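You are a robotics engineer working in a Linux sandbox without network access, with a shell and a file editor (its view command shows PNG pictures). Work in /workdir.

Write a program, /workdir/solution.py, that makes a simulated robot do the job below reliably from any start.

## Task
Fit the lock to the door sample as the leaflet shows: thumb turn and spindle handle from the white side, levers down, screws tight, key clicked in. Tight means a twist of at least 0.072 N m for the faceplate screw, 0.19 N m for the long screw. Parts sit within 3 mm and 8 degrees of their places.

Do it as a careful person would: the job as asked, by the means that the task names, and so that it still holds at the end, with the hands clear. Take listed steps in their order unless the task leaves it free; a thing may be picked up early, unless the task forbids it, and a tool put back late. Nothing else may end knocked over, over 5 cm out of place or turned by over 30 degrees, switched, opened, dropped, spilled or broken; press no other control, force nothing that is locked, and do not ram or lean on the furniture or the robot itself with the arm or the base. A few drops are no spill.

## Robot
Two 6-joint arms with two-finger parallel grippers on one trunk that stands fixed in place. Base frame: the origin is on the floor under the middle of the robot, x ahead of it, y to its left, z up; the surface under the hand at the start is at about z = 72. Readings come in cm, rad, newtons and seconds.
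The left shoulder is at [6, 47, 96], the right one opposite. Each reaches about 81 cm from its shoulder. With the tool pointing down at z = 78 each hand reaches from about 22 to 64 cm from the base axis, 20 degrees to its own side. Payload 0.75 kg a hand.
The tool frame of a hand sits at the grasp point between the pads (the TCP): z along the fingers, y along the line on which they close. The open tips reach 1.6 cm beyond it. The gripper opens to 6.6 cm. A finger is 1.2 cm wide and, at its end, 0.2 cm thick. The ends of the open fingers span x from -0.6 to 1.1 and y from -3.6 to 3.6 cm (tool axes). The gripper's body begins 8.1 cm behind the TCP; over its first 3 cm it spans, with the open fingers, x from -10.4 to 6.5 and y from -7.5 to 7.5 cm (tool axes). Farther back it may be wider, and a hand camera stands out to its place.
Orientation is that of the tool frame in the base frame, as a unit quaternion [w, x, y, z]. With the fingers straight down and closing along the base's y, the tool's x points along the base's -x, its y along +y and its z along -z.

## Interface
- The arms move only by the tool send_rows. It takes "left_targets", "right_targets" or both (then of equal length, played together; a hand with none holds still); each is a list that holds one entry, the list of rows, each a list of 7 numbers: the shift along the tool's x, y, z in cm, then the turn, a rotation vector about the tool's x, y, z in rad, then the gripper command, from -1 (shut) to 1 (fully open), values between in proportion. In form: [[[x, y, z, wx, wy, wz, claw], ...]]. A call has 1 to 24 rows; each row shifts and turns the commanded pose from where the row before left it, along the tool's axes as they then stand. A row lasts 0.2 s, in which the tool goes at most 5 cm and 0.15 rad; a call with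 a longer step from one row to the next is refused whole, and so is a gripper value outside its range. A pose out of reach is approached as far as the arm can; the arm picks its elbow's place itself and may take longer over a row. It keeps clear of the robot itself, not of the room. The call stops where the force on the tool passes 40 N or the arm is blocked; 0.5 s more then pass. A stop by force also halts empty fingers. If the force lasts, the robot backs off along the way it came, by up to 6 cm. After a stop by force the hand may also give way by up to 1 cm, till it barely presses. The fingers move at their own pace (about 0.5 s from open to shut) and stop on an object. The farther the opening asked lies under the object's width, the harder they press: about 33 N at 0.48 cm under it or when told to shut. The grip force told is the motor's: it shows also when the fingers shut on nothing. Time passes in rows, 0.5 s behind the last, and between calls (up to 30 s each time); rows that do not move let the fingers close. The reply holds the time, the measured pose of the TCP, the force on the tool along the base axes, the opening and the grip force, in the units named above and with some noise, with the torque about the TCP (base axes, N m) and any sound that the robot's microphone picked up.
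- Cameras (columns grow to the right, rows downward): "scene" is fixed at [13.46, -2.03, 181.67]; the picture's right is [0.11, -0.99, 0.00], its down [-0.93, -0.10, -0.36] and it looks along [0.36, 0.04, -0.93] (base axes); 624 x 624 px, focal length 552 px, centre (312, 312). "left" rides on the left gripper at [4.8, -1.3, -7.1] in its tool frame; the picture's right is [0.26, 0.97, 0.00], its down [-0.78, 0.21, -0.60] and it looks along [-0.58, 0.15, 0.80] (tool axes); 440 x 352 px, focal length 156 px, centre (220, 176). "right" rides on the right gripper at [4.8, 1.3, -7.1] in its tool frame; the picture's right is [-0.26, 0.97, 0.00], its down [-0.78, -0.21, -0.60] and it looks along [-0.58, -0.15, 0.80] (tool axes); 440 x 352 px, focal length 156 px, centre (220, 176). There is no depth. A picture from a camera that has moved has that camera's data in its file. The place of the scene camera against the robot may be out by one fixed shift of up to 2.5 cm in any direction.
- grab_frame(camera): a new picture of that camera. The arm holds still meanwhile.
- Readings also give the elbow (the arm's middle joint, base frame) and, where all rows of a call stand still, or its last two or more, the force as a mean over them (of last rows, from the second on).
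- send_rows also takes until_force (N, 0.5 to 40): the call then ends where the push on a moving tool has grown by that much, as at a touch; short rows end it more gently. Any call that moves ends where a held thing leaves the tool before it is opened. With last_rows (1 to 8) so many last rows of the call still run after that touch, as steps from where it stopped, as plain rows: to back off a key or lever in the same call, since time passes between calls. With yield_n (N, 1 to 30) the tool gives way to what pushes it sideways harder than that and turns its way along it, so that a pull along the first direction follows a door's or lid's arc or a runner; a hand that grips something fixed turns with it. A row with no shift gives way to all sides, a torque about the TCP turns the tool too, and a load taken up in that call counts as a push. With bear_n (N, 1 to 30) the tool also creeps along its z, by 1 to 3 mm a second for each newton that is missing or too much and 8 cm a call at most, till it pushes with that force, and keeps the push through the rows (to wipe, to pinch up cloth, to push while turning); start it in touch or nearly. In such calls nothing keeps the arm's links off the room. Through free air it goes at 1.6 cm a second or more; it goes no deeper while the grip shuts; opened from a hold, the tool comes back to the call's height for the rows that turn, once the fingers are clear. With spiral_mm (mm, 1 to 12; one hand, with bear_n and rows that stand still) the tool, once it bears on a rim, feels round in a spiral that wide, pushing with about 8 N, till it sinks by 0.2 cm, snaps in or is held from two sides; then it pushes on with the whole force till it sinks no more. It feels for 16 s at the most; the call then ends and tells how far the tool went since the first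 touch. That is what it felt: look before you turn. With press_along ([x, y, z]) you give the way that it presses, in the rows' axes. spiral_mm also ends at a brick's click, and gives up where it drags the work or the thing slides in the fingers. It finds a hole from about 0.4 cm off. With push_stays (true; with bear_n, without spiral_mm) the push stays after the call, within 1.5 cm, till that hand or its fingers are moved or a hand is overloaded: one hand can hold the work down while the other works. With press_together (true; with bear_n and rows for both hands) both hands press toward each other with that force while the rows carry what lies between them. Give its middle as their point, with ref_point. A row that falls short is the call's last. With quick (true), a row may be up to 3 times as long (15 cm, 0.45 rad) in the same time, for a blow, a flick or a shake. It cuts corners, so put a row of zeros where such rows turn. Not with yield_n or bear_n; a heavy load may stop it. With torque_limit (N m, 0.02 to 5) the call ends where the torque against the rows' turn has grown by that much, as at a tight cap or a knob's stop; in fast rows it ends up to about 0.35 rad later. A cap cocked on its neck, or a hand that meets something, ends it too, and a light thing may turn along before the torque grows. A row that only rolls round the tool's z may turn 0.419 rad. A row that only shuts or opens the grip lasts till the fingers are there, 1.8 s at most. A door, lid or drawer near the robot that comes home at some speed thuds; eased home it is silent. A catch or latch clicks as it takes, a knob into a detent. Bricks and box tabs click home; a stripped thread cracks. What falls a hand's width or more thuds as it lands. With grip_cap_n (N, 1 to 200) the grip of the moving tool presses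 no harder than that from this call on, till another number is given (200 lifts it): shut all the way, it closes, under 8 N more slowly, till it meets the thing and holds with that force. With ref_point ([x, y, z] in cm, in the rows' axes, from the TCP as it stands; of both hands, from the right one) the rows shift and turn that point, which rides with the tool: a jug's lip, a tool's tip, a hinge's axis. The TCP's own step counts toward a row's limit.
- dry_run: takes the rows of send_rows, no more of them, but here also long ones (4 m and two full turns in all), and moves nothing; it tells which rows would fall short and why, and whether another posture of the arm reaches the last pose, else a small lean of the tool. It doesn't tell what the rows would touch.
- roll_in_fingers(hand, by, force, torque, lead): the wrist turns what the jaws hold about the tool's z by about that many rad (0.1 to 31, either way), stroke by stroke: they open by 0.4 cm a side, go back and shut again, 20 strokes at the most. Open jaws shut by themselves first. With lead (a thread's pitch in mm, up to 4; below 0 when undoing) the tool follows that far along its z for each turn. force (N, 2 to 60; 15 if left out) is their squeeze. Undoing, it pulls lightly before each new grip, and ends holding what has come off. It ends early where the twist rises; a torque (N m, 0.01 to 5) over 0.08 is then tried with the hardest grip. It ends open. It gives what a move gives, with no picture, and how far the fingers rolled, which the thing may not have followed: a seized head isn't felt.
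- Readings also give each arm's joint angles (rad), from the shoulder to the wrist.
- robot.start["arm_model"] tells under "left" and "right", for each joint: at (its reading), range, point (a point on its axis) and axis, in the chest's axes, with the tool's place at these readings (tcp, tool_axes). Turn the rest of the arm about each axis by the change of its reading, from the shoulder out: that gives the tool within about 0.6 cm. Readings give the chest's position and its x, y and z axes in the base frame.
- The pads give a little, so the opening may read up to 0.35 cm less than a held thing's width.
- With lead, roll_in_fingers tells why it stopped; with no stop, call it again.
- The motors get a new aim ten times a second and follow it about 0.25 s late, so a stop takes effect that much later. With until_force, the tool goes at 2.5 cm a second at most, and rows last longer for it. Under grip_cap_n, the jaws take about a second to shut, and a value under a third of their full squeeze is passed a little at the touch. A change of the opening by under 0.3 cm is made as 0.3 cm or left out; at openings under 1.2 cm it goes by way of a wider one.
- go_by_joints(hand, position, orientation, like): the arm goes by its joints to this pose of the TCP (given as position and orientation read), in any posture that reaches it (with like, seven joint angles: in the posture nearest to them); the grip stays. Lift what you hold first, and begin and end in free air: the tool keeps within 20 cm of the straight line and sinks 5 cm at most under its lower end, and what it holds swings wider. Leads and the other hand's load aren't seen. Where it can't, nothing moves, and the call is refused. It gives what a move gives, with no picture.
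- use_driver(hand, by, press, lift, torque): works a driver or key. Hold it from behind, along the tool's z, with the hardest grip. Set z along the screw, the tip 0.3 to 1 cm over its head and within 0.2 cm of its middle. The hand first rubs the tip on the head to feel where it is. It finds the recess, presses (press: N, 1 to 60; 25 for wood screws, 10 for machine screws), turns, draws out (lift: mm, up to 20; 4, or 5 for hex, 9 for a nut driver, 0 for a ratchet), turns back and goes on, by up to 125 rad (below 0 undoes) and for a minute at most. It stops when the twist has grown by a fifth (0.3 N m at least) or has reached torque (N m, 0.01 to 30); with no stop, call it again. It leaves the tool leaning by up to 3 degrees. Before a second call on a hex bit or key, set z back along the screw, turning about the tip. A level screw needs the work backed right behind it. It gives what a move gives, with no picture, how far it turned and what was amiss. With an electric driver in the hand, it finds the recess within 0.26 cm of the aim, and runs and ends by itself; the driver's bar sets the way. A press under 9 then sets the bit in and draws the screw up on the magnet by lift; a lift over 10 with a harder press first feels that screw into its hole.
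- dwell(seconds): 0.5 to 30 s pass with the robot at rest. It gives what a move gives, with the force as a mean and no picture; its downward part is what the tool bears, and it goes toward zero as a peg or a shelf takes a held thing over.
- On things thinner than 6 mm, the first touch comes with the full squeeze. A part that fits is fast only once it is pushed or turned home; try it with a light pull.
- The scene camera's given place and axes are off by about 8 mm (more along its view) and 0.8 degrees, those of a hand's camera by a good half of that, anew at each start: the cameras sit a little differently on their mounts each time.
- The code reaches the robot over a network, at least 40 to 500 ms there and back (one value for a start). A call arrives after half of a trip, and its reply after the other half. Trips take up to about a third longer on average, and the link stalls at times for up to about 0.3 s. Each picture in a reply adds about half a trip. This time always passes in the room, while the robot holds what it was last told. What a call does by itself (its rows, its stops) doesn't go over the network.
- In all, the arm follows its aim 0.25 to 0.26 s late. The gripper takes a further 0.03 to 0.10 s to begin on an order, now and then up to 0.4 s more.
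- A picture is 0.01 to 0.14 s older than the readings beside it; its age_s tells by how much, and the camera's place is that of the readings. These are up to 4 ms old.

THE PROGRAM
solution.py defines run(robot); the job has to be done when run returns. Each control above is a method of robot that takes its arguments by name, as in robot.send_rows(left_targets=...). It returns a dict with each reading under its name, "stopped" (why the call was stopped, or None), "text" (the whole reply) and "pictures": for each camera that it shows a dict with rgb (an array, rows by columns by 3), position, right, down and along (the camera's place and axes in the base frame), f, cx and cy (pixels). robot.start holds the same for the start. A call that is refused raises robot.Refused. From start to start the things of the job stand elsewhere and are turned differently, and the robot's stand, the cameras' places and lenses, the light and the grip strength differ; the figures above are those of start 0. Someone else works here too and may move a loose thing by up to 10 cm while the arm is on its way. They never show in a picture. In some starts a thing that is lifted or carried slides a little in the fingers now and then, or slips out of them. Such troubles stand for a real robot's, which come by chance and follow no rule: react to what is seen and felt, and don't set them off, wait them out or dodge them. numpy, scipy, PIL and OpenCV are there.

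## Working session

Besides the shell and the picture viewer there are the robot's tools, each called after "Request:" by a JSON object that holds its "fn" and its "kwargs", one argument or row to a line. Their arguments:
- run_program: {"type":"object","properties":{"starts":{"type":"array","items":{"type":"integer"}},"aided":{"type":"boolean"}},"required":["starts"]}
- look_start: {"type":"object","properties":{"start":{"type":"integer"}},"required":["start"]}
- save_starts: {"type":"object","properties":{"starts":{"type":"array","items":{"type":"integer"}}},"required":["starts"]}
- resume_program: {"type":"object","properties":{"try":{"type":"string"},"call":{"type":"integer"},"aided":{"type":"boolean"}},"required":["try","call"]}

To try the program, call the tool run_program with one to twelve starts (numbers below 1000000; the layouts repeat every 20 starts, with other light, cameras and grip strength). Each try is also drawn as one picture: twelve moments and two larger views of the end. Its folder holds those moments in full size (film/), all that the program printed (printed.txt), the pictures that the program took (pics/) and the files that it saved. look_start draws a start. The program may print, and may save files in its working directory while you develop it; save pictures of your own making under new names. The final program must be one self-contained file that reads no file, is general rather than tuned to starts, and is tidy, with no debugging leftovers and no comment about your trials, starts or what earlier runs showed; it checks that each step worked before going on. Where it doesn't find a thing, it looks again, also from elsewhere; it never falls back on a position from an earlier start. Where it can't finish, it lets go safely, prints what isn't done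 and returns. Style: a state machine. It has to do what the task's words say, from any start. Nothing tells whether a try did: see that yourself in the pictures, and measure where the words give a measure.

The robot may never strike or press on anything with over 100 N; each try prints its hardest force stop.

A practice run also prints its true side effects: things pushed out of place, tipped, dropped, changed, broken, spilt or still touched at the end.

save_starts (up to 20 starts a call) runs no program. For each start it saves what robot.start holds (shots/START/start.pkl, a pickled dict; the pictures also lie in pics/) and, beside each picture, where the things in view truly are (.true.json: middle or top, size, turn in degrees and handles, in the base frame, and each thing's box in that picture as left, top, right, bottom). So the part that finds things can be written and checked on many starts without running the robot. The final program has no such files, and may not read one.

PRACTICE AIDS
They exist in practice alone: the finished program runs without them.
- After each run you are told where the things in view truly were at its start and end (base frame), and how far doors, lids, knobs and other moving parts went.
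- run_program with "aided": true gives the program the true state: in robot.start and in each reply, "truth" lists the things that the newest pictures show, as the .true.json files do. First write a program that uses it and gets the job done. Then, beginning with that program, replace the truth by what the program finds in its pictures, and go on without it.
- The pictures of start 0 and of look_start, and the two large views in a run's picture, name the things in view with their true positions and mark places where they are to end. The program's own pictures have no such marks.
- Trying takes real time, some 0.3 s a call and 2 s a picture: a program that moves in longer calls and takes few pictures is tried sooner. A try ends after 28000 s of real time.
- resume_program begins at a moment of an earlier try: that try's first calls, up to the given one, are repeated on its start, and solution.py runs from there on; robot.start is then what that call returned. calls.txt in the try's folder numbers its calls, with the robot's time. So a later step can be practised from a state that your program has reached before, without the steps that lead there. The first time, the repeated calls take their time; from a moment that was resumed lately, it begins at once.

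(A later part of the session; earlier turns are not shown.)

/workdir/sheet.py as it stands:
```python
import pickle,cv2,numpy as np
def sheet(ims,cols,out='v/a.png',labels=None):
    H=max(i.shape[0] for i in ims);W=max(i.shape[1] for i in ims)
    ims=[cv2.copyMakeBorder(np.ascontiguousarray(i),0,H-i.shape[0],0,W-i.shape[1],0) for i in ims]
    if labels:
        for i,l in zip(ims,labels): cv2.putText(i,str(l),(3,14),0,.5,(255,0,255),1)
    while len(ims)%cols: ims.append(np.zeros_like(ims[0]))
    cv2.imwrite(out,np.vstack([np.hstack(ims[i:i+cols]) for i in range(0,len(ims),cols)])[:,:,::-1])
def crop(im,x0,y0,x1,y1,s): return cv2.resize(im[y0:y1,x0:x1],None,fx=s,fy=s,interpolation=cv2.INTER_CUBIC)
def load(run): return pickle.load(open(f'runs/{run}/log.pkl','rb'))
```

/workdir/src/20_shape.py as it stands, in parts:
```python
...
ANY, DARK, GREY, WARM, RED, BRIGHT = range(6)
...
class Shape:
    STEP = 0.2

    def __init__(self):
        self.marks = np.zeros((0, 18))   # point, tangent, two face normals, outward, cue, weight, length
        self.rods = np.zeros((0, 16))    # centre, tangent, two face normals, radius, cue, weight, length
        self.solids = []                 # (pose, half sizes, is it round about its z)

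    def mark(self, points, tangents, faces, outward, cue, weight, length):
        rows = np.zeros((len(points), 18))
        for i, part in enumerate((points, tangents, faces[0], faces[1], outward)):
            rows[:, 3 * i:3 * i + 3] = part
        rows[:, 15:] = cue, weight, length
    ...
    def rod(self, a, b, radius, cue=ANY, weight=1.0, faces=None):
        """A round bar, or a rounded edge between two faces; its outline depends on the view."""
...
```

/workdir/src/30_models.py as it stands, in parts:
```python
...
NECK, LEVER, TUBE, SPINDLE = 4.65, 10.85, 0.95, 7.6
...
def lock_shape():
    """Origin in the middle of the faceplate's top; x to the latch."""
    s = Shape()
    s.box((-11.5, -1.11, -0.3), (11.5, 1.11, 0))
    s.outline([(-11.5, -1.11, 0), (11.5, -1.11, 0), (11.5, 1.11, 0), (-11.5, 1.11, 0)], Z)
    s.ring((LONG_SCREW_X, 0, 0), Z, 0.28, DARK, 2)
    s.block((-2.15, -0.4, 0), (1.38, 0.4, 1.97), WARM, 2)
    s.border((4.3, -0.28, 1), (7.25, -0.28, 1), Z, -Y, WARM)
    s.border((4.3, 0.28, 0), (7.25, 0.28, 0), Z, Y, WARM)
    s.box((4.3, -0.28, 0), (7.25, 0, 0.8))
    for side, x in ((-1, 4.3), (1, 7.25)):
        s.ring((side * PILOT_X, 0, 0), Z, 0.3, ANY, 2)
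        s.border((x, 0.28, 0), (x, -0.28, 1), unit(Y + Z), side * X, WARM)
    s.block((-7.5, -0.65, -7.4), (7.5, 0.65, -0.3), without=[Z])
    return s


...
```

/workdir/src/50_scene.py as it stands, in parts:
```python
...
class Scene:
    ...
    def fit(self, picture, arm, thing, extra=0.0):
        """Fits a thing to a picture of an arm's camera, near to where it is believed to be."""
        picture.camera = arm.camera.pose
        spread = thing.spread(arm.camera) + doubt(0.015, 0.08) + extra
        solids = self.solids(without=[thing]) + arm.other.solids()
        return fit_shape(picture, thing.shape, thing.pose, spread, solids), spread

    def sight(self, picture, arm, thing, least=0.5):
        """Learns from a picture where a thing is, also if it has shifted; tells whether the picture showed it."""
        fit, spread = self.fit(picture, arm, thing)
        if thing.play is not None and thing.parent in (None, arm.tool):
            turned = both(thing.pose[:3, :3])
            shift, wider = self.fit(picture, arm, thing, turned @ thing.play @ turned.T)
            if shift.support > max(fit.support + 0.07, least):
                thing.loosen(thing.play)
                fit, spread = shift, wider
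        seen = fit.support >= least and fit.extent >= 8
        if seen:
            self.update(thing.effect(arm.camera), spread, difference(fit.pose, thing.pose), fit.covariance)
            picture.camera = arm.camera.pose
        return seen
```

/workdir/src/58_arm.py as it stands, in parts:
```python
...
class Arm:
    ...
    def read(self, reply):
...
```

```bash
cd /workdir && cat src/60_grasps.py src/70_job.py
```

```text
# ----------------------------------------------------------------------------
# Grasps: which to take, and how to change one by way of the other hand.
# ----------------------------------------------------------------------------

STANDOFF = 3.5


def pinches(point, normal, costs, depth=1.0, is_round=False, step=10, favour=(0, 0, 0)):
    """Tool poses all round a point, and their costs. The fingers close along the normal, or across it
    if it is a round bar's axis; `costs` tells for each angle by which they may come askew.
    Those that point along `favour` cost less."""
    skews, angles, sides = (v.ravel() for v in np.meshgrid(list(costs), np.arange(0, 360, step), (1, -1)))
    frame = axes(normal, X if abs(normal[0]) < 0.9 else Y)
    z = (frame @ spin(2, angles * DEG) @ spin(1, -skews * DEG))[..., 0]
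    y = sides[:, None] * unit(np.cross(normal, z) if is_round else normal - z * (z @ normal)[:, None])
    poses = np.tile(np.eye(4), (len(z), 1, 1))
    poses[:, :3, :3] = np.stack([np.cross(y, z), y, z], 2)
    poses[:, :3, 3] = point - poses[:, :3, :3] @ [FINGERTIP[0], 0, depth]
    return poses, np.array([costs[skew] for skew in skews]) - z @ favour


def askew(most, step, price, base=0.0):
    return {angle: base + price * abs(angle) for angle in range(-most, most + 1, step)}


def hands(tools, opening):
    """Centres and radii of the gripper's balls at each of the tool poses."""
    balls = hand_balls(opening)
    return balls[:, :3] @ np.swapaxes(tools[..., :3, :3], -1, -2) + tools[..., None, :3, 3], balls[:, 3]


class Part(Thing):
    """A thing that the hands can take: so wide between the fingers, so heavy, with these grasps."""

    def __init__(self, scene, name, shape, width, sites, weight=0.0, centre=(0, 0, 0)):
        super().__init__(scene, name, shape)
        self.width, self.opening, self.weight, self.centre = width, min(1.1 * width + 1.0, 6.6), weight, centre
        grasps, costs = (np.concatenate(column) for column in zip(*sites))
        path = np.stack([grasps @ pose(-back * Z) for back in (0, 1, 2, STANDOFF)])
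        room = gaps(*hands(path, self.opening), shape.solids).min(0)
        self.grasps, self.costs = grasps[room > 0.1], (costs + 2 * np.maximum(0.5 - room, 0))[room > 0.1]

    @property
    def bearer(self):
        return next((arm for arm in self.scene.arms if arm.load is self), None)


def rate(arm, part, grasps, places, least=0.0):
    """For each grasp: how well the arm can follow the part through these places and draw back from
    the last, and the postures for that."""
    tools = np.stack([*(where @ grasps for where in places), places[-1] @ grasps @ pose(-STANDOFF * Z)], 1)
    joints = arm.solve(tools)
    valid = (leeway(joints).min(-1) > 0.02) & (np.nan_to_num(np.abs(np.diff(joints, axis=-2))).max((-1, -2)) < 1.2)
    gap = np.full(valid.shape, -1.0)
    if valid.any():
        gap[valid] = arm.clearance(joints[valid], [part], part.opening, laden=False, alone=True).min(-1)
    merit = np.where(gap > least, ease(joints).min(-1) + 2 * np.minimum(gap, 0.5) + 0.5 * np.minimum(gap, 2), -np.inf)
    return merit.max(0), joints[merit.argmax(0), np.arange(len(grasps))]


def best_of(merits, count):
    order = np.argsort(-merits)[:count]
    return order[np.isfinite(merits[order])]


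def concord(part, these, those):
    """For each pair of grasps, how well two hands can hold the part by them at once."""
    (first, radii), (second, _) = hands(these, part.opening), hands(those, part.opening)
    room = np.array([(cdist(second.reshape(-1, 3), hand) - radii).min(1).reshape(len(those), -1) for hand in first])
    room = (room - radii).min(-1)
    angle = np.arccos(np.clip(these[:, :3, 2] @ those[:, :3, 2].T, -1, 1)) / DEG
    return np.where((room > 0.8) & (angle > 85), np.minimum(room, 2.5) - 0.02 * np.abs(angle - 125), -np.inf)


def meeting(part, giver, held, taker, grasp):
    """Postures in which one hand shows the part and the other stands before it; and their merit."""
    rng, count = np.random.default_rng(0), 5000
    places = np.tile(np.eye(4), (count, 1, 1))
    places[:, :3, :3] = Rotation.from_quat(rng.normal(size=(count, 4))).as_matrix()
    middles = rng.uniform((37, -12, 94), (48, 12, 110), (count, 3))
    places[:, :3, 3] = middles - places[:, :3, :3] @ (held[:3, 3] + grasp[:3, 3]) / 2
    shown = giver.solve(places @ held)
    taken = taker.solve(np.stack([places @ grasp, places @ grasp @ pose(-STANDOFF * Z)], 1))
    merits = [np.where(leeway(joints).min(-1) > 0.08, ease(joints).min(-1)
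                       - 0.002 * np.abs((joints[:, :, -1] - arm.joints) * arm.LEVERS).sum(-1), -np.inf)
              for arm, joints in ((giver, shown[:, :, None]), (taker, taken))]
    merit = merits[0].max(0) + merits[1].max(0) - 0.04 * (middles[:, 2] - 94)
    for i in best_of(merit, 40):
        showing, taking = shown[merits[0][:, i].argmax(), i], taken[merits[1][:, i].argmax(), i]
        (first, radii), (second, _) = giver.balls(showing, part.opening, False), taker.balls(taking[0], part.opening, False)
        balls = part.shape.balls(places[i])
        if min(giver.clearance(showing, [part], laden=False, alone=True),
               taker.clearance(taking, [part], laden=False, alone=True).min(),
               gaps(balls[:, :3], balls[:, 3], part.scene.solids([part]))) > 2.5 \
                and (cdist(first, second) - radii - radii[:, None]).min() > 0.7:
            return merit[i], showing, taking[1]
    return -np.inf, None, None


def relay(part, bearer, starts, start_merits, arm, end_merits):
    """The best row of grasps, hand after hand, from one of the starts to a good one of the arm."""
    first, last = best_of(start_merits, 30), best_of(end_merits, 30)
    if not len(first) or not len(last):
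        return None
    starts, ends = starts[first], part.grasps[last]
    if bearer is not arm:
        merit = start_merits[first, None] + concord(part, starts, ends) + end_merits[last]
        rows = [(merit.flat[k], [starts[k // len(ends)], ends[k % len(ends)]]) for k in best_of(merit.ravel(), 8)]
    else:
        before = start_merits[first, None] + concord(part, starts, part.grasps)
        after = end_merits[last, None] + concord(part, ends, part.grasps)
        lever = np.linalg.norm(part.grasps[:, :3, 3] - part.centre, axis=1)
        merit = before.max(0) + after.max(0) - part.costs - 0.1 * lever
        rows = [(merit[k], [starts[before[:, k].argmax()], part.grasps[k], ends[after[:, k].argmax()]])
                for k in best_of(merit, 8)]
    arms = [bearer, bearer.other, bearer]
    merits = np.array([merit + sum(meeting(part, arms[i], row[i], arms[i + 1], row[i + 1])[0] for i in range(len(row) - 1))
                       for merit, row in rows])
    return next((rows[k][1] for k in best_of(merits, 1)), None)


class Course:
    """The straight way by which a part goes home. Seats and way are in the frame of the parent;
    the part's tip comes to the hole when it is `entry` short of its seat."""

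    def __init__(self, part, parent, seats, way, tip, entry, hover=2.5):
        self.part, self.parent, self.seats, self.seat = part, parent, seats, seats[0]
        self.along, self.tip, self.entry, self.hover = way, np.array(tip, float), entry, entry + hover

    @property
    def way(self):
        return self.parent.pose[:3, :3] @ self.along

    @property
    def frame(self):
        return axes(self.way, X)

    def place(self, short, seat=None):
        return self.parent.pose @ pose(-short * self.along) @ (self.seat if seat is None else seat)

    def tool(self, short, aside=(0, 0)):
        return shifted(self.place(short) @ inverse(self.part.local), self.frame[:, :2] @ aside)

    def miss(self):
        """Where the tip is against its seat: across the way in two directions, and along it."""
        return (place(self.part.pose, self.tip) - place(self.place(0), self.tip)) @ self.frame

    @property
    def short(self):
        return -self.miss()[2]

    def rate(self, arm, grasps, least=0.0):
        """For each grasp the merit of the best seat, that seat's number, and the posture before it."""
        rated = [rate(arm, self.part, grasps, [self.place(short, seat) for short in (self.hover, self.entry, 0)], least)
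                 for seat in self.seats]
        merits, joints = (np.array(column) for column in zip(*rated))
        eyes = (grasps @ arm.camera.local)[:, :3]
        picture, beyond = arm.masked(arm.lens), self.tip + 0.8 * self.along @ self.seat[:3, :3]
        local = np.einsum("ni,nij->nj", beyond - eyes[..., 3], eyes[..., :3])
        shown = picture.shows(picture.centre + picture.f * local[:, :2] / np.maximum(local[:, 2:], 0.1), 20)
        shown &= ~hidden(beyond, eyes[..., 3], self.part.shape.solids)
        best = merits.argmax(0)
        return merits.max(0) + 1.5 * shown, best, joints[best, np.arange(len(grasps)), 0]


# ----------------------------------------------------------------------------
# The things on the bench, and the skills that the steps are made of.
# ----------------------------------------------------------------------------

def lying(where, shift, angle):
    """Doubt about a thing that stands on the bench, in its own axes."""
    return doubt([shift, shift, 0.03], [0.1, 0.1, angle], where[:3, :3].T)


def spun(where, count=18):
    return [where @ pose(rotation=turn(Z * 2 * np.pi * i / count)) for i in range(count)]


class Bench:
    def __init__(self, robot):
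        self.robot, self.scene = robot, Scene()
        scene = self.scene
        self.left, self.right = Arm(robot, scene, "left"), Arm(robot, scene, "right")
        self.door = Part(scene, "door sample", door_shape(), 3.94,
                         [pinches((x, 0, DOOR_TOP - 1.6), Y, {0: 0}) for x in (-10, -6, -2)])
        self.lock = Part(scene, "lock", lock_shape(), 3.53,
                         [pinches((-0.385, 0, 1.15), X, askew(16, 8, 0.2), 0.9, step=5)], 4.0, (0, 0, -3))
        self.cylinder = Part(scene, "cylinder", cylinder_shape(), 3.15,
                             [pinches((0, 4.8, 0), X, askew(42, 6, 0.15), favour=-1.5 * Y)])
        self.key = Part(scene, "key", key_shape(), 2.55, [pinches((0, -1.8, 0), X, askew(42, 6, 0.15), favour=1.5 * Y)])
        tilts = {0: 0.5, -10: 0, -16: 0.5, -22: 1}
        self.driver = Part(scene, "driver", driver_shape(), 4.3,
                           [(poses, costs + 0.2 * height + 5 * np.abs(poses[:, :2, 1]).min(1))
                            for height in (14, 15.5) for poses, costs in [pinches((0, 0, height), Z, tilts, 0.9, True, 9)]],
                           3.0, (0, 0, 15))
        self.screws = [Part(scene, name, screw_shape(length), 0.86,
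                            [pinches((0, 0, -0.1), Z, {0: 2, -15: 1, -30: 0, -38: 0.4, -46: 0.8}, 1.25, True, 15)])
                       for name, length in (("near screw", 2.4), ("far screw", 2.4), ("long screw", 5.8))]
        sites = [pinches((0, NECK, z), Z, askew(30, 15, 0.04, cost + depth), depth, True, 15)
                 for z, cost in ((-2.6, 0), (-5.5, 0.8), (-8.5, 1.4)) for depth in (0.3, 0.95)]
        self.spindle = Part(scene, "spindle handle", handle_shape(True), 2 * TUBE, sites, 1.5, (0, 2.8, -3.5))
        self.socket = Part(scene, "socket handle", handle_shape(False), 2 * TUBE, sites, 1.3, (0, 4, -4))
        self.stand = Thing(scene, "screw stand", block_shape((-2, -6, -4.5), (2, 6, 0)))
        self.block = Thing(scene, "tool block", block_shape((-3.5, -5.25, 0), (3.5, 5.25, 7)))
        self.rests = {
            self.lock: (Thing(scene, "holder", block_shape((-5, -3, 0), (5, 3, 4))), 8.3),
            self.cylinder: (Thing(scene, "rest", rest_shape([(-3.5, -3.7), (2.5, 4.3)], [(-2.5, -2.2), (-0.8, 2.2)])), 2.5),
            self.key: (Thing(scene, "rest", rest_shape([(-2, -2.7), (2, 2.3)], [(-0.8, -2.6), (0.8, -0.5)])), 2.4),
            self.driver: (self.block, 0.6)}
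        self.fingers = Thing(scene, "fingers", Shape())
        for arm in scene.arms:
            self.check_camera(arm, robot.start["pictures"][arm.name])

    # Looking

    def check_camera(self, arm, data):
        """The fingers show how the camera sits on the hand."""
        self.fingers.shape = finger_shape(arm.opening)
        self.fingers.reset(arm.tool, np.eye(4), doubt(0.005, 0.02))
        return self.scene.sight(Picture(data, arm.camera.pose), arm, self.fingers)

    def see(self, arm, *things):
        picture = arm.look()
        return all([self.scene.sight(picture, arm, thing) for thing in things])

    def watch(self, arm, points, direction, distance):
        arm.travel(arm.vantage(np.asarray(points), direction, distance))

    def park(self, arm):
        aside = pose((34, -40 * arm.sense, 108), axes(-Z, -X))
        arm.travel(arm.nearest(aside, np.array([0.3, 0.3, 1.3, 0, 1.5, 0.3])))

    def nearer(self, thing):
        return min(self.scene.arms, key=lambda arm: np.linalg.norm(thing.pose[:3, 3] - arm.shoulder[:3, 3]))

    def note(self, thing, where, shift, angle):
        """Takes a thing to stand at a pose, together with what it rests on or bears."""
        thing.reset(None, where, lying(where, shift, angle))
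        thing.known = True
        if thing in self.rests and where[2, 2] > 0.99 and abs(where[2, 3] - BENCH - self.rests[thing][1]) < 0.2:
            rest, height = self.rests[thing]
            rest.reset(thing, pose(-height * Z), lying(np.eye(4), 0.1, 1))
            rest.known = True
        if thing is self.stand:
            for screw, y, z in zip(self.screws, (4, 0, -4), (1.45, 1.45, 1.75)):
                if not screw.known or screw.parent is thing:
                    screw.reset(thing, pose((0, y, z)), doubt(0.02, [0.5, 0.5, 0]))
                    screw.known = True

    def examine(self, thing):
        """Has a close look at a thing from the side of the nearer arm."""
        things = [self.stand, thing] if thing.parent is self.stand else [thing]
        arm, points = self.nearer(thing), things[0].outline()
        toward = unit((points.mean(0) - arm.shoulder[:3, 3]) * [1, 1, 0])
        self.watch(arm, points, toward - (0.5 if thing is self.driver else 1.3) * Z, 7 + 0.5 * np.ptp(points, axis=0).max())
        if not self.see(arm, *things):
            raise Trouble(f"the {thing.name} is not where it was")

    # Taking and letting go

    def take(self, arm, part, grasp, standoff):
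        """Goes to the standoff, looks, closes in and shuts the fingers on a part."""
        arm.grip(part.opening)
        arm.travel(standoff)
        for back in (1.8, 0.0):
            if not self.see(arm, part):
                raise Trouble(f"the {part.name} is not where it was")
            arm.line(part.pose @ grasp @ pose(-back * Z))
        arm.settle(part.pose @ grasp, doubt(0.12, 1.5), tries=4)
        if not -0.5 < arm.grip(0) - part.width < 0.6:
            arm.grip(part.opening)
            raise Trouble(f"the fingers missed the {part.name}")
        giver = part.bearer
        if giver is not None:
            giver.load = None
        if part in self.rests and self.rests[part][0].parent is part:
            self.rests[part][0].hand_to(None)
        part.hand_to(arm.tool)
        arm.load, hand = part, inverse(part.local)
        lever = -place(hand, FINGERTIP)
        part.loosen(doubt([0.06, 0.12, 0.06], 3, hand[:3, :3], lever))
        part.play = doubt([0.25, 0.05, 0.25], [6, 8, 6], hand[:3, :3], lever)
        if giver is not None:
            giver.grip(part.opening)
            giver.back_off()

    def check_hold(self, arm, *marks):
        """Sees how the load lies in the hand now, and where the marks are."""
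        picture = arm.look()
        for mark in marks:
            self.scene.sight(picture, arm, mark)
        if arm.opening < arm.load.width - 0.5 or not self.scene.sight(picture, arm, arm.load):
            raise Trouble(f"the {arm.load.name} has slipped")

    def let_go(self, arm, parent=None):
        part = arm.load
        arm.relax()
        part.hand_to(parent)
        part.play, arm.load = None, None
        arm.grip(part.opening)
        arm.back_off()

    def pick(self, part, arm, end_merits, lift):
        """Takes a part up, if it can be with a grasp that suits its end, else with one that leads there."""
        places = [shifted(part.pose, lift * Z), part.pose]
        rated = {hand: rate(hand, part, part.grasps, places) for hand in (arm, arm.other)}
        hand, choice = arm, best_of(rated[arm][0] + end_merits, 1)
        if not len(choice):
            for hand in (arm.other, arm):
                row = relay(part, hand, part.grasps, rated[hand][0] - part.costs, arm, end_merits)
                if row is not None:
                    choice = np.flatnonzero((part.grasps == row[0]).all((1, 2)))
                    break
            else:
                raise Trouble(f"the hands find no way to take the {part.name}")
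        self.take(hand, part, part.grasps[choice[0]], rated[hand][1][choice[0], -1])
        hand.line(shifted(hand.tool.pose, lift * Z), free=False)
        self.check_hold(hand)

    def hand_over(self, part, arm, end_merits):
        giver, held = part.bearer, inverse(part.local)
        row = relay(part, giver, held[None], np.zeros(1), arm, end_merits)
        if row is None:
            raise Trouble(f"the hands find no way to turn the {part.name} round")
        _, showing, standoff = meeting(part, giver, held, giver.other, row[1])
        self.park(giver.other)
        giver.travel(showing, pace=3)
        self.check_hold(giver)
        self.take(giver.other, part, row[1], standoff)
        self.check_hold(giver.other)

    def fetch(self, arm, course, lift, tilt=180):
        """Gets the part into the arm's hand and brings it before its seat."""
        part = course.part
        if part.bearer is None:
            self.examine(part)
        end_merits = course.rate(arm, part.grasps)[0] - part.costs
        if part.bearer is None:
            self.pick(part, arm, end_merits, lift)
        for _ in range(5):
            merit, seat, posture = course.rate(arm, inverse(part.local)[None], least=-0.2)
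            if part.bearer is arm and np.isfinite(merit[0]):
                course.seat = course.seats[seat[0]]
                self.park(arm.other)
                arm.travel(posture[0], pace=3, tilt=tilt)
                return self.check_hold(arm)
            self.hand_over(part, arm, end_merits)
        raise Trouble(f"the {part.name} does not come to lie right in the hand")
```

```bash
cd /workdir && cat src/80_steps.py e0.py e1.py e2.py hooks.py mk.py fs.py
```

```text
# ----------------------------------------------------------------------------
# The steps of the leaflet.
# ----------------------------------------------------------------------------

class Job(Bench):
    def door_points(self, xs=(-12, 0, 12), zs=(12, DOOR_TOP)):
        return place(self.door.pose, [(x, y, z) for x in xs for y in (-2, 2) for z in zs])

    def gauge_door(self):
        """Both arms look at the door from their side, which also shows them their own errors."""
        for arm in self.scene.arms:
            for direction, distance in (((0.3, 0.6 * arm.sense, -0.7), 22), ((0.1, 0.9 * arm.sense, -0.3), 20)):
                self.watch(arm, self.door_points(), direction, distance)
                if not self.see(arm, self.door):
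                    raise Trouble("the door sample is not where it was")
            self.park(arm)

    def shift_door(self, shift):
        door, arm = self.door, self.nearer(self.door)
        merits, joints = rate(arm, door, door.grasps, [shifted(door.pose, 2.5 * shift), door.pose])
        for choice in best_of(merits, 1):
            self.take(arm, door, door.grasps[choice], joints[choice, -1])
            door.play = None
            arm.haul(shifted(arm.tool.pose, shift), 25, force=4)
            arm.rest()
            self.let_go(arm)
            self.note(door, pose(np.r_[door.pose[:2, 3], BENCH], turn(Z * heading(door.pose))), 0.4, 3)
            self.park(arm)
            return self.gauge_door()
        raise Trouble("the hands find no way to shift the door sample")

    def draw_door(self):
        """Draws the door sample nearer if its far end is at the limit of an arm's reach."""
        far = place(self.door.pose, PILOT_X * X)
        beyond = max(np.linalg.norm((far - arm.shoulder[:3, 3])[:2]) for arm in self.scene.arms) - 74.5
        if beyond > 1:
            self.shift_door(-X * min(1.3 * beyond, 4.1))

    # Putting in

    def oversee(self, course, distance):
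        """Has the free arm watch the part and its hole, if it can."""
        eye, way = course.part.bearer.other, course.way
        direction = (0.45, 0.7 * eye.sense, -0.55) if way[2] < -0.5 else (0.8, 0.3 * way[1], -0.5)
        balls = course.part.shape.balls(course.place(course.entry + 1))[:, :3]
        hole = place(course.place(course.entry), course.tip)
        near = balls[np.linalg.norm(balls - hole, axis=1) < 0.8 * distance]
        try:
            self.watch(eye, np.vstack([near[::len(near) // 8 + 1], hole + np.outer((-2, 0, 0, 2), X)]), direction, distance)
        except Trouble:
            return []
        return [eye]

    def glance(self, course, eyes):
        """The hand that bears the part, and those that watch, see how it stands to the door."""
        arm = course.part.bearer
        marks = [self.door] + ([self.lock] if self.lock.parent is self.door and course.way[2] < -0.5 else [])
        self.check_hold(arm, *marks)
        for eye in eyes:
            self.see(eye, *marks, course.part)

    def enter(self, course, eyes, beyond, tries=((0, 0), (0, 0), (0, 0.07), (0, -0.07), (0.07, 0), (-0.07, 0), (0, 0.14), (0, -0.14))):
        """Creeps up to the hole, time and again, until the tip goes in."""
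        arm = course.part.bearer
        for aside in tries:
            arm.line(course.tool(course.entry + 1, aside))
            self.glance(course, eyes)
            for short in (0.6, 0.25):
                arm.follow(arm.track([course.tool(course.entry + short, aside)]))
            arm.follow(arm.track([course.tool(course.entry - beyond, aside)]), pace=0.06, free=False)
            if course.short < course.entry - 0.55 * beyond:
                return
            arm.lean(course.tool(course.entry + 0.3, aside), np.zeros(3))
        raise Trouble(f"the {course.part.name} does not go in")

    def stir(self, course, radius, force):
        """Leans the part on what stops it, leads it twice round its way and rocks it about that."""
        arm, tools = course.part.bearer, []
        axis = pose(place(course.part.pose, course.tip), course.frame)
        for share in np.linspace(0, 1, 25)[1:]:
            size, angle = radius * np.sin(np.pi * share) ** 0.5, 4 * np.pi * share
            step = pose((size * np.cos(angle), size * np.sin(angle), 0.15), turn(Z * size * 0.2 * np.sin(1.5 * angle)))
            tools.append(axis @ step @ inverse(axis) @ arm.tool.pose)
        arm.target = arm.joints
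        arm.follow(arm.track(tools), pace=0.6, force=force * course.way, free=False)

    def slide(self, course, near, limit=5.0, longest=0.8):
        """Slides a part that has gone in on to within `near` of its seat; the hole guides the hand."""
        arm, stride, force, radii = course.part.bearer, 0.3, 0.5, [0.25, 0.18, 0.25, 0.18, 0.12]
        while course.short > near:
            before = course.short
            arm.lean(shifted(arm.tool.pose, stride * course.way), force * course.way)
            gain = before - course.short
            if gain < 0.08 and force >= limit:
                if not radii:
                    raise Trouble(f"the {course.part.name} sticks")
                self.stir(course, radii.pop(), 0.5 * limit)
                force = 0.5 * limit
            force = np.clip(force + np.clip(1.5 - 2 * gain / stride, -1, 1.5), 0, limit)
            stride = np.clip(1.3 * gain + 0.1, 0.1, min(longest, course.short + 0.2))

    def fit_lock(self):
        arm, lock = self.left, self.lock
        course = Course(lock, self.door, [pose(DOOR_TOP * Z)], -Z, (0, 0, -7.4), 7.1, hover=3.5)
        self.fetch(arm, course, lift=6, tilt=20)
        eyes = self.oversee(course, 17)
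        self.enter(course, eyes, 0.6)
        self.slide(course, 0.5, longest=1.2)
        self.let_go(arm, self.door)
        self.door.shape = door_shape(lock_in=True)

    def set_screw(self, screw, x, proud):
        arm, length = self.right, screw.shape.length
        course = Course(screw, self.door, spun(pose((x, 0, DOOR_TOP + proud))), -Z, -length * Z, length - proud, hover=2)
        self.fetch(arm, course, lift=length - 0.5, tilt=60)
        self.enter(course, self.oversee(course, 11), 0.4)
        arm.haul(course.tool(0), 1.5, stride=0.6)
        self.let_go(arm, self.door)

    def fit_cylinder(self):
        arm = self.left
        course = Course(self.cylinder, self.door, [pose((CYLINDER_X, 0, HOLE_HEIGHT))], -Y, (-0.8, -3.1, 0), 6.02)
        self.fetch(arm, course, lift=3)
        self.enter(course, self.oversee(course, 14), 0.55)
        self.slide(course, 0.6)
        self.let_go(arm, self.door)

    def fit_spindle(self):
        arm = self.left
        course = Course(self.spindle, self.door, [pose((SPINDLE_X, PLATE_FACE, HOLE_HEIGHT))], -Y, -SPINDLE * Y, SPINDLE)
        self.fetch(arm, course, lift=6)
        self.enter(course, self.oversee(course, 14), 0.55)
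        self.slide(course, 0.6)
        self.let_go(arm, self.door)
NAMES = {'door': 'door sample', 'lock': 'mortise lock', 'cylinder': 'lock cylinder', 'key': 'door key', 'driver': 'electric cross screwdriver', 'stand': 'screw stand', 'spindle': 'spindle handle', 'socket': 'socket handle'}
def survey(job):
    for arm in job.scene.arms:
        g = -arm.sense
        for p in ([40, 20 * g, 106], [46, 36 * g, 106]):
            arm.follow([arm.nearest(pose(p, axes(-Z, -X)), arm.joints)]); arm.look()
    if 'cylinder rest' not in DEV['truth']:
        a = job.left; c = DEV['truth']['lock cylinder']['centre']; job.watch(a, [c], (1, -.2, -1.3), 20); a.look(); job.park(a)
    for a, n in NAMES.items(): job.note(getattr(job, a), true_pose(n), .3, 2)
    job.gauge_door()

def T(*words):
    return [(t['centre'], t['yaw'], t.get('tilt')) for t in DEV['last'] if any(w in t['name'] for w in words)]

def zoom(arm, point, name, r=40):
    p = arm.look(); u, v = p.project(np.asarray(point))[0].astype(int); u, v = np.clip(u, r, 440 - r), np.clip(v, r, 352 - r)
    im = cv2.resize(p.rgb[v - r:v + r, u - r:u + r].astype(np.uint8), (400, 400), interpolation=cv2.INTER_CUBIC)
    cv2.imwrite('%s.png' % name, im[:, :, ::-1])

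def reshape(job):
    class R: start = {**job.robot.start, 'pictures': {a.name: a.lens for a in job.scene.arms}}
    keep = dict(DEV); sight, Scene.sight = Scene.sight, lambda *a: None; new = Job(R); Scene.sight = sight
    for a, b in zip(job.scene.frames, new.scene.frames):
        if isinstance(a, Thing):
            for k in ('shape', 'grasps', 'costs', 'width', 'opening', 'weight', 'centre'):
                if hasattr(b, k): setattr(a, k, getattr(b, k))
    for k, v in new.__dict__.items(): job.__dict__.setdefault(k, v)
    job.door.shape = door_shape(job.lock.parent is job.door)

def logged(cls, name, after):
    f = getattr(cls, name)
    def g(self, *a, **k):
        r = f(self, *a, **k); t = after(self, r, *a, **k)
        if t: print(t)
        return r
    setattr(cls, name, g)

def desc(tool):
    a = tool[:3, 2]; return '%.0f/%.0f%s' % (np.degrees(np.arctan2(a[1], a[0])), np.degrees(np.arcsin(-a[2])), 'u' if tool[2, 0] > 0 else 'd')

logged(Arm, 'lean', lambda s, r, goal, force, ahead=False: DEV.get('lean') and '   lean %s %s %s %s' % (s.name[0], force.round(1), fmt(difference(s.tool.pose, goal)), s.force.round(0)))
logged(Arm, 'haul', lambda s, r, *a, **k: ' haul left %.2f' % r)
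logged(Bench, 'take', lambda s, r, arm, part, grasp, q: ' took %s %s w%.2f %s q%s' % (arm.name[0], part.name, arm.opening, desc(arm.tool.pose), arm.joints.round(1)))
_follow2 = Arm.follow
def _f2(self, targets, pace=4.0, **k):
    before = DEV['course'].miss() if pace < .1 else None; _follow2(self, targets, pace, **k)
    if pace < .1: c = DEV['course']; print(' enter', before + [0, 0, c.entry], c.miss() + [0, 0, c.entry], desc(self.tool.pose))
Arm.follow = _f2
logged(Course, '__init__', lambda s, r, *a, **k: DEV.update(course=s))
logged(Job, 'stir', lambda s, r, c, *a: ' stirred %s -> %s' % (a[0], c.miss()))
def quiet(arm, *words):
    arm.look(); return T(*words)
_lean2 = Arm.lean
def _l2(self, goal, force, ahead=False):
    _lean2(self, goal, force, ahead)
    if DEV.get('course') and self.load is DEV['course'].part: DEV.setdefault('trail', []).append('%.1f@%.0f' % (DEV['course'].short, np.linalg.norm(force)))
Arm.lean = _l2
_slide = Job.slide
def _s2(self, course, *a, **k):
    DEV['trail'] = []
    try: _slide(self, course, *a, **k)
    finally: print(' slide', ' '.join(DEV['trail']), course.miss())
Job.slide = _s2
def develop(job):
    survey(job); job.draw_door(); checkpoint(job, 'surveyed')
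    job.fit_lock(); print(T('mortise')); job.park(job.left); job.park(job.right); checkpoint(job, 'lock')
    job.fit_cylinder(); job.park(job.left); job.park(job.right); checkpoint(job, 'cyl')
def develop(job):
    job.fit_spindle(); print(T('spindle', 'door s')); job.park(job.left); job.park(job.right); checkpoint(job, 'spindle')


# ---------------- development hooks ----------------
import pickle, io, os, time, traceback, base64
np.set_printoptions(precision=2, suppress=True, linewidth=170)
DEV = dict(fits=[], calls=0, clock=0, truth={}, shots=[], log=[], pics=[], verbose=False)


class Counted:
    def __init__(s, robot): s._r = robot; s.start = robot.start; s.Refused = robot.Refused
    def __getattr__(s, n):
        f = getattr(s._r, n)
        def g(**k):
            r = f(**k); DEV['calls'] += 1; DEV['clock'] = r.get('clock', DEV.get('clock'))
            for t in r.get('truth') or []: DEV['truth'][t['name']] = t
            if r.get('truth'): DEV['last'] = r['truth']
            if n != 'grab_frame':
                extra = [l for l in r['text'].split('\n') if not l.startswith(('left_', 'right_', 'clock', 'chest', 'truth', 'stops so far', 'left joints allow', 'right joints allow'))]
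                if extra: print('  [%d] %s' % (DEV['calls'], ' | '.join(extra)[:400]))
            return r
        return g


class Pk(pickle.Pickler):
    def persistent_id(s, o):
        if isinstance(o, Counted): return 'robot'
        if isinstance(o, type) and globals().get(o.__name__) is o and o.__module__ == __name__: return o.__name__
    def reducer_override(s, o):
        if type(o).__module__ == __name__ and not isinstance(o, type) and hasattr(o, '__dict__') and not callable(o):
            return object.__new__, (type(o),), o.__dict__
        return NotImplemented


def unpickle(data, robot=None):
    u = pickle.Unpickler(io.BytesIO(data)); u.persistent_load = lambda n: robot if n == 'robot' else globals()[n]
    return u.load()


def checkpoint(job, name):
    with open('ck_%s.pkl' % name, 'wb') as f: Pk(f).dump(dict(job=job, calls=DEV['calls'], truth=DEV['truth']))
    print('== %s  call %d  t=%s  cpu %.0f' % (name, DEV['calls'], DEV.get('clock'), time.process_time()))


def fmt(step): return '[%s | %s]' % (' '.join('%.2f' % v for v in step[:3]), ' '.join('%.1f' % v for v in np.degrees(step[3:])))


def draw(picture, shape, where, solids, label):
    S = Sighting(picture, shape, where, solids); H, W = picture.free.shape; px = S.pixels
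    box = (0, 0, W, H) if len(px) < 3 else (max(0, int(px[:, 0].min()) - 20), max(0, int(px[:, 1].min()) - 20), min(W, int(px[:, 0].max()) + 20), min(H, int(px[:, 1].max()) + 20))
    s = min(440 / (box[2] - box[0]), 330 / (box[3] - box[1]))
    im = cv2.resize(picture.rgb.astype(np.uint8)[box[1]:box[3], box[0]:box[2]], None, fx=s, fy=s, interpolation=cv2.INTER_CUBIC)
    if len(px) >= 3:
        o, c = S.measure(2)
        for (u, v), oo, cc in zip(px, o, c):
            cv2.circle(im, (int(((u - box[0] + .5) * s - .5) * 8), int(((v - box[1] + .5) * s - .5) * 8)), 6, (0, 255, 0) if abs(oo) < .8 and cc > .4 else (255, 0, 255), -1, cv2.LINE_AA, 3)
    cv2.putText(im, label, (3, 14), 0, .45, (0, 0, 0), 3); cv2.putText(im, label, (3, 14), 0, .45, (255, 255, 0), 1)
    return im


_fit, _sight, _update = Scene.fit, Scene.sight, Scene.update
def _kept_fit(self, picture, arm, thing, *a):
    r = _fit(self, picture, arm, thing, *a); DEV['fits'].append((*r, picture.camera.copy())); return r
def _logged_sight(self, picture, arm, thing, *a, **k):
    DEV['fits'] = []; guess = thing.pose; solids = self.solids(without=[thing]) + arm.other.solids(); tool = arm.tool.pose
    seen = _sight(self, picture, arm, thing, *a, **k); F = DEV['fits']
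    wide = len(F) > 1 and F[1][0].support > F[0][0].support + .07; fit, spread, camera = F[int(wide)]
    step = difference(fit.pose, guess); n = len(DEV['shots']); chi = np.sqrt(step @ np.linalg.solve(spread, step)); now = picture.camera; picture.camera = camera
    print('  fit%d c%d %s %s %.2f/%.0f %s chi %.1f%s%s' % (n, DEV['calls'], arm.name[0], thing.name, fit.support, fit.extent, fmt(step), chi, ' SHIFT(%.2f)' % F[0][0].support if wide else '', '' if seen else ' UNSEEN'))
    os.makedirs('fits', exist_ok=True)
    cv2.imwrite('fits/%03d.jpg' % n, draw(picture, thing.shape, fit.pose, solids, '%d %s %s %.2f' % (n, arm.name[0], thing.name, fit.support))[:, :, ::-1], [1, 90]); DEV['shots'].append(n)
    DEV['pics'].append(dict(n=n, f=picture.f, rgb=cv2.imencode('.png', picture.rgb.astype(np.uint8))[1] if DEV.get('keep', True) else None, free=np.packbits(picture.free), camera=camera, name=thing.name, guess=guess, spread=spread, pose=fit.pose, support=fit.support, solids=solids, arm=arm.name, tool=tool))
    picture.camera = now
    return seen
Scene.fit, Scene.sight = _kept_fit, _logged_sight


def snap(arm, name):
    cv2.imwrite('%s.png' % name, arm.look().rgb.astype(np.uint8)[:, :, ::-1])


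def true_pose(name):
    T = DEV['truth']; t = T[name]; c = np.array(t['centre'], float); R = turn(Z * (t['yaw'] + 90) * DEG)
    if name == 'lock cylinder':
        R = turn(Z * (T['cylinder rest']['yaw'] + 90) * DEG); return pose(c + R @ [.5, -1.3, 0], R)
    if name == 'door key': return pose(c + R @ [0, .15, 0], R)
    if name == 'spindle handle': return pose(c, turn(Z * t['yaw'] * DEG) @ turn(-Y * np.pi / 2)) @ pose((0, 1, 4.95))
    if name == 'socket handle': return pose(c, turn(Z * (t['yaw'] + 180) * DEG) @ turn(Y * np.pi / 2)) @ pose((0, -2.8, 4.95))
    c[2] = {'mortise lock': 80.3, 'electric cross screwdriver': 72.6, 'screw stand': 76.5}.get(name, 72)
    return pose(c, R)


def run(robot):
    robot = Counted(robot)
    for t in robot.start.get('truth') or []: DEV['truth'][t['name']] = t
    try:
        if RESUME:
            saved = unpickle(base64.b64decode(RESUME), robot); job = saved['job']; DEV['calls'] = saved['calls']; DEV['truth'] = saved['truth']; reshape(job)
        else:
            job = Job(robot)
        develop(job)
    except Exception:
        print('\n'.join(l[:150] for l in traceback.format_exc().split('\n') if l.strip(' ~^') and not l.startswith('    '))[-900:])
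    finally:
        pickle.dump(DEV['pics'], open('fits.pkl', 'wb')); pickle.dump(DEV['log'], open('log.pkl', 'wb'))
        print('cpu %.0f' % time.process_time())


_follow = Arm.follow
def _logged_follow(self, targets, *a, **k):
    before = self.joints; _follow(self, targets, *a, **k)
    if DEV['verbose']:
        f = lambda v: ' '.join('%5.1f' % x for x in v * 1e3)
        print('   c%d want %s | got %s | lag %s' % (DEV['calls'], f(self.target - before), f(self.joints - before), f(self.aim - self.joints)))
Arm.follow = _logged_follow
import sys,glob,base64,pickle,re
# mk.py [exp.py] [runs/NNN/ck_name.pkl]  -> solution.py ; no args -> final build
src=''.join(open(f).read() for f in sorted(glob.glob('/workdir/src/*.py')))
if len(sys.argv)>1:
    res='None'
    if len(sys.argv)>2:
        d=open(sys.argv[2],'rb').read(); res=repr(base64.b64encode(d).decode())
        run,name=re.match(r'(.*)/ck_(.*)\.pkl',sys.argv[2]).groups()
        print([l for l in open(run+'/printed.txt') if l.startswith('== '+name+' ')])
    src+=open('/workdir/hooks.py').read()+'\n\n'+open('/workdir/e0.py').read()+open(sys.argv[1]).read()+'\nRESUME='+res+'\n'
compile(src,'solution.py','exec'); open('/workdir/solution.py','w').write(src)
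import sys,glob,cv2
from sheet import sheet
run=glob.glob('runs/%03d*'%int(sys.argv[1].split('_')[0])+('start'+sys.argv[1].split('_')[1] if '_' in sys.argv[1] else ''))[0]; ims=[]
for a in sys.argv[2:]:
    if a.replace('-','').isdigit():
        r=[int(x) for x in a.split('-')]; ims+=[run+'/fits/%03d.jpg'%i for i in range(r[0],r[-1]+1)]
    else: ims+=sorted(glob.glob(run+'/'+a))
sheet([cv2.imread(f)[:,:,::-1] for f in ims],min(3,len(ims)))
```

```bash
cd /workdir && cat runs/050_start13/printed.txt | head -30; python3 fs.py 50 0; cat dev.py | head -60
```

```text
  fit0 c89 l spindle handle 0.41/244 [-0.03 -0.05 0.10 | -0.1 0.2 0.3] chi 1.2 UNSEEN
Traceback (most recent call last):
  File "solution.py", line 1785, in run
  File "solution.py", line 1866, in develop
  File "solution.py", line 1682, in fit_spindle
  File "solution.py", line 1537, in fetch
  File "solution.py", line 1458, in examine
<run_path>.Trouble: the spindle handle is not where it was
cpu 1
import glob,pickle,time,sys,os
for f in sorted(glob.glob('/workdir/src/[1-5]*.py')): exec(compile(open(f).read(),f,'exec'))
np.set_printoptions(precision=3, suppress=True, linewidth=170)
from sheet import *
def campose(p):
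    R=np.column_stack([p['right'],p['down'],p['along']]); u,_,vt=np.linalg.svd(R); return pose(p['position'],u@vt)
def overlay(pic,items,s=3,box=None,pad=12):
    S=[Sighting(pic,sh,T) for sh,T in items]
    px=np.vstack([x.pixels for x in S]+[np.zeros((0,2))])
    H,W=pic.free.shape
    if box is None: box=(0,0,W,H) if len(px)==0 else (max(0,int(px[:,0].min())-pad),max(0,int(px[:,1].min())-pad),min(W,int(px[:,0].max())+pad),min(H,int(px[:,1].max())+pad))
    if s>20: s=s/max(box[2]-box[0],box[3]-box[1])
    im=crop(pic.rgb.astype(np.uint8),*box,s)
    for x in S:
        if len(x.pixels)==0: continue
        o,c=x.measure(2)
        for (u,v),oo,cc in zip(x.pixels,o,c):
            cv2.circle(im,(int(((u-box[0]+.5)*s-.5)*8),int(((v-box[1]+.5)*s-.5)*8)),8,(0,255,0) if abs(oo)<.8 and cc>.4 else (255,0,255),-1,cv2.LINE_AA,3)
    return im
def bundle(build,P,names,obs,iters=6,sig=.15,poses=True):
    """obs: list of dict(pic,pose,cov,[args]); fits params and poses"""
    P=dict(P); P0=dict(P)
    for it in range(iters):
        n=len(names); A=np.eye(n)/sig**2; b=np.array([(P0[k]-P[k])/sig**2 for k in names]); keep=[]; cache={}
        reach=[4,3,3,2][min(it,3)]
        for o in obs:
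            a=o.get('args',())
            if a not in cache: cache[a]=(build(P,*a),[build({**P,k:P[k]+1e-4},*a) for k in names])
            sh,alt=cache[a]; T=o['pose']; S=Sighting(o['pic'],sh,T,o.get('solids',()))
            if len(S.index)<10: continue
            off,cl=S.measure(reach); eye=place(inverse(T),o['pic'].eye); base=sh.edges_from(eye)[0]
            Jp=np.zeros((len(off),n))
            for k,s2 in enumerate(alt):
                r=s2.edges_from(eye)[0]
                if len(r)==len(base): Jp[:,k]=(S.across[:,:3]*((r[S.index,:3]-base[S.index,:3])@T[:3,:3].T)).sum(1)/1e-4
            w=S.weights*cl/(1+(off/(.3*reach))**2)
            pr=np.linalg.inv(o['cov']); H=S.across.T@(S.across*w[:,None])+pr; B=S.across.T@(Jp*w[:,None]); g=S.across.T@(w*off)+pr@difference(o.get('guess',T),T)
            A+=Jp.T@(Jp*w[:,None])-B.T@np.linalg.solve(H,B); b+=Jp.T@(w*off)-B.T@np.linalg.solve(H,g); keep.append((o,H,B,g))
            o['support']=np.average(cl*np.exp(-.5*(off/.8)**2),weights=S.weights)
        d=np.linalg.solve(A,b)
        for k,x in zip(names,d): P[k]+=x
        for o,H,B,g in keep: o['pose']=nudged(o['pose'],np.linalg.solve(H,g-B@d))
    sd=np.sqrt(np.diag(np.linalg.inv(A)))
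    print(' '.join('%s=%.3f(%.3f)'%(k,P[k],s) for k,s in zip(names,sd)))
    print('support',np.array([o.get('support',0) for o in obs]).round(2))
    return P

def fitpics(run,name=None,ns=None):
    out=[]
    for d in pickle.load(open(glob.glob('runs/%03d*'%run if isinstance(run,int) else 'runs/'+run)[0]+'/fits.pkl','rb')):
        if (name and d['name']!=name) or (ns is not None and d['n'] not in ns): continue
        if d['rgb'].ndim<3: d['rgb']=cv2.imdecode(d['rgb'],1)
        p=Picture(dict(rgb=d['rgb'],f=d.get('f',156),cx=220,cy=176),d['camera']); p.free=np.unpackbits(d['free']).reshape(352,440).astype(bool)
        out.append({**d,'pic':p})
    return out
```

View /workdir/v/a.png

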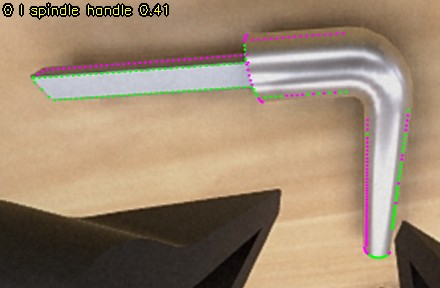

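View /workdir/start0/pics/000_scene.png

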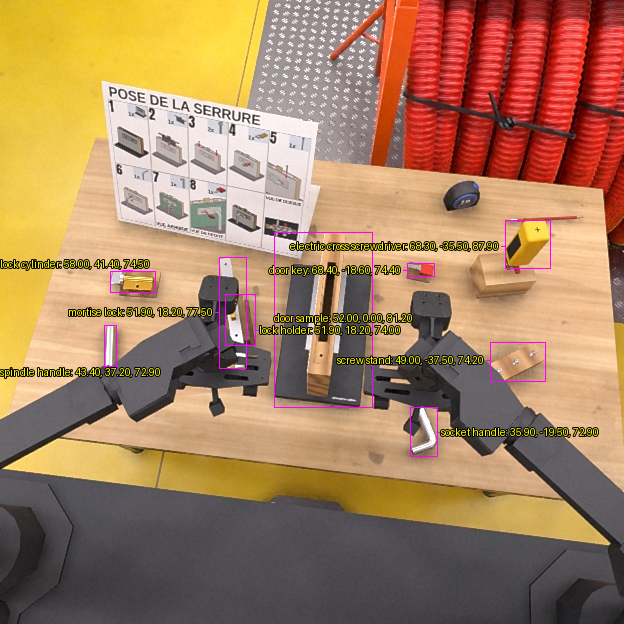

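```bash
cd /workdir && python3 - <<'E'
import re
s=open('src/20_shape.py').read()
s=s.replace("""    STEP = 0.2

    def __init__""","""    STEP = 0.2
    LEAST = 0.5     # the share of its edges that a picture must show

    def __init__""")
open('src/20_shape.py','w').write(s)
s=open('src/50_scene.py').read()
s=s.replace("def sight(self, picture, arm, thing, least=0.5):","def sight(self, picture, arm, thing):")
s=s.replace("max(fit.support + 0.07, least)","max(fit.support + 0.07, thing.shape.LEAST)").replace("fit.support >= least and","fit.support >= thing.shape.LEAST and")
open('src/50_scene.py','w').write(s)
s=open('src/30_models.py').read()
s=s.replace("""    s = Shape()
    s.rod((0, 0, 0), (0, NECK - 1.5, 0), 0.8, GREY)""","""    s = Shape()
    s.LEAST = 0.2
    s.rod((0, 0, 0), (0, NECK - 1.5, 0), 0.8, GREY)""")
open('src/30_models.py','w').write(s)
E
python3 mk.py e2.py runs/044_start13/ck_lock.pkl
```

```text
['== lock  call 87  t=172.0  cpu 12\n']
```

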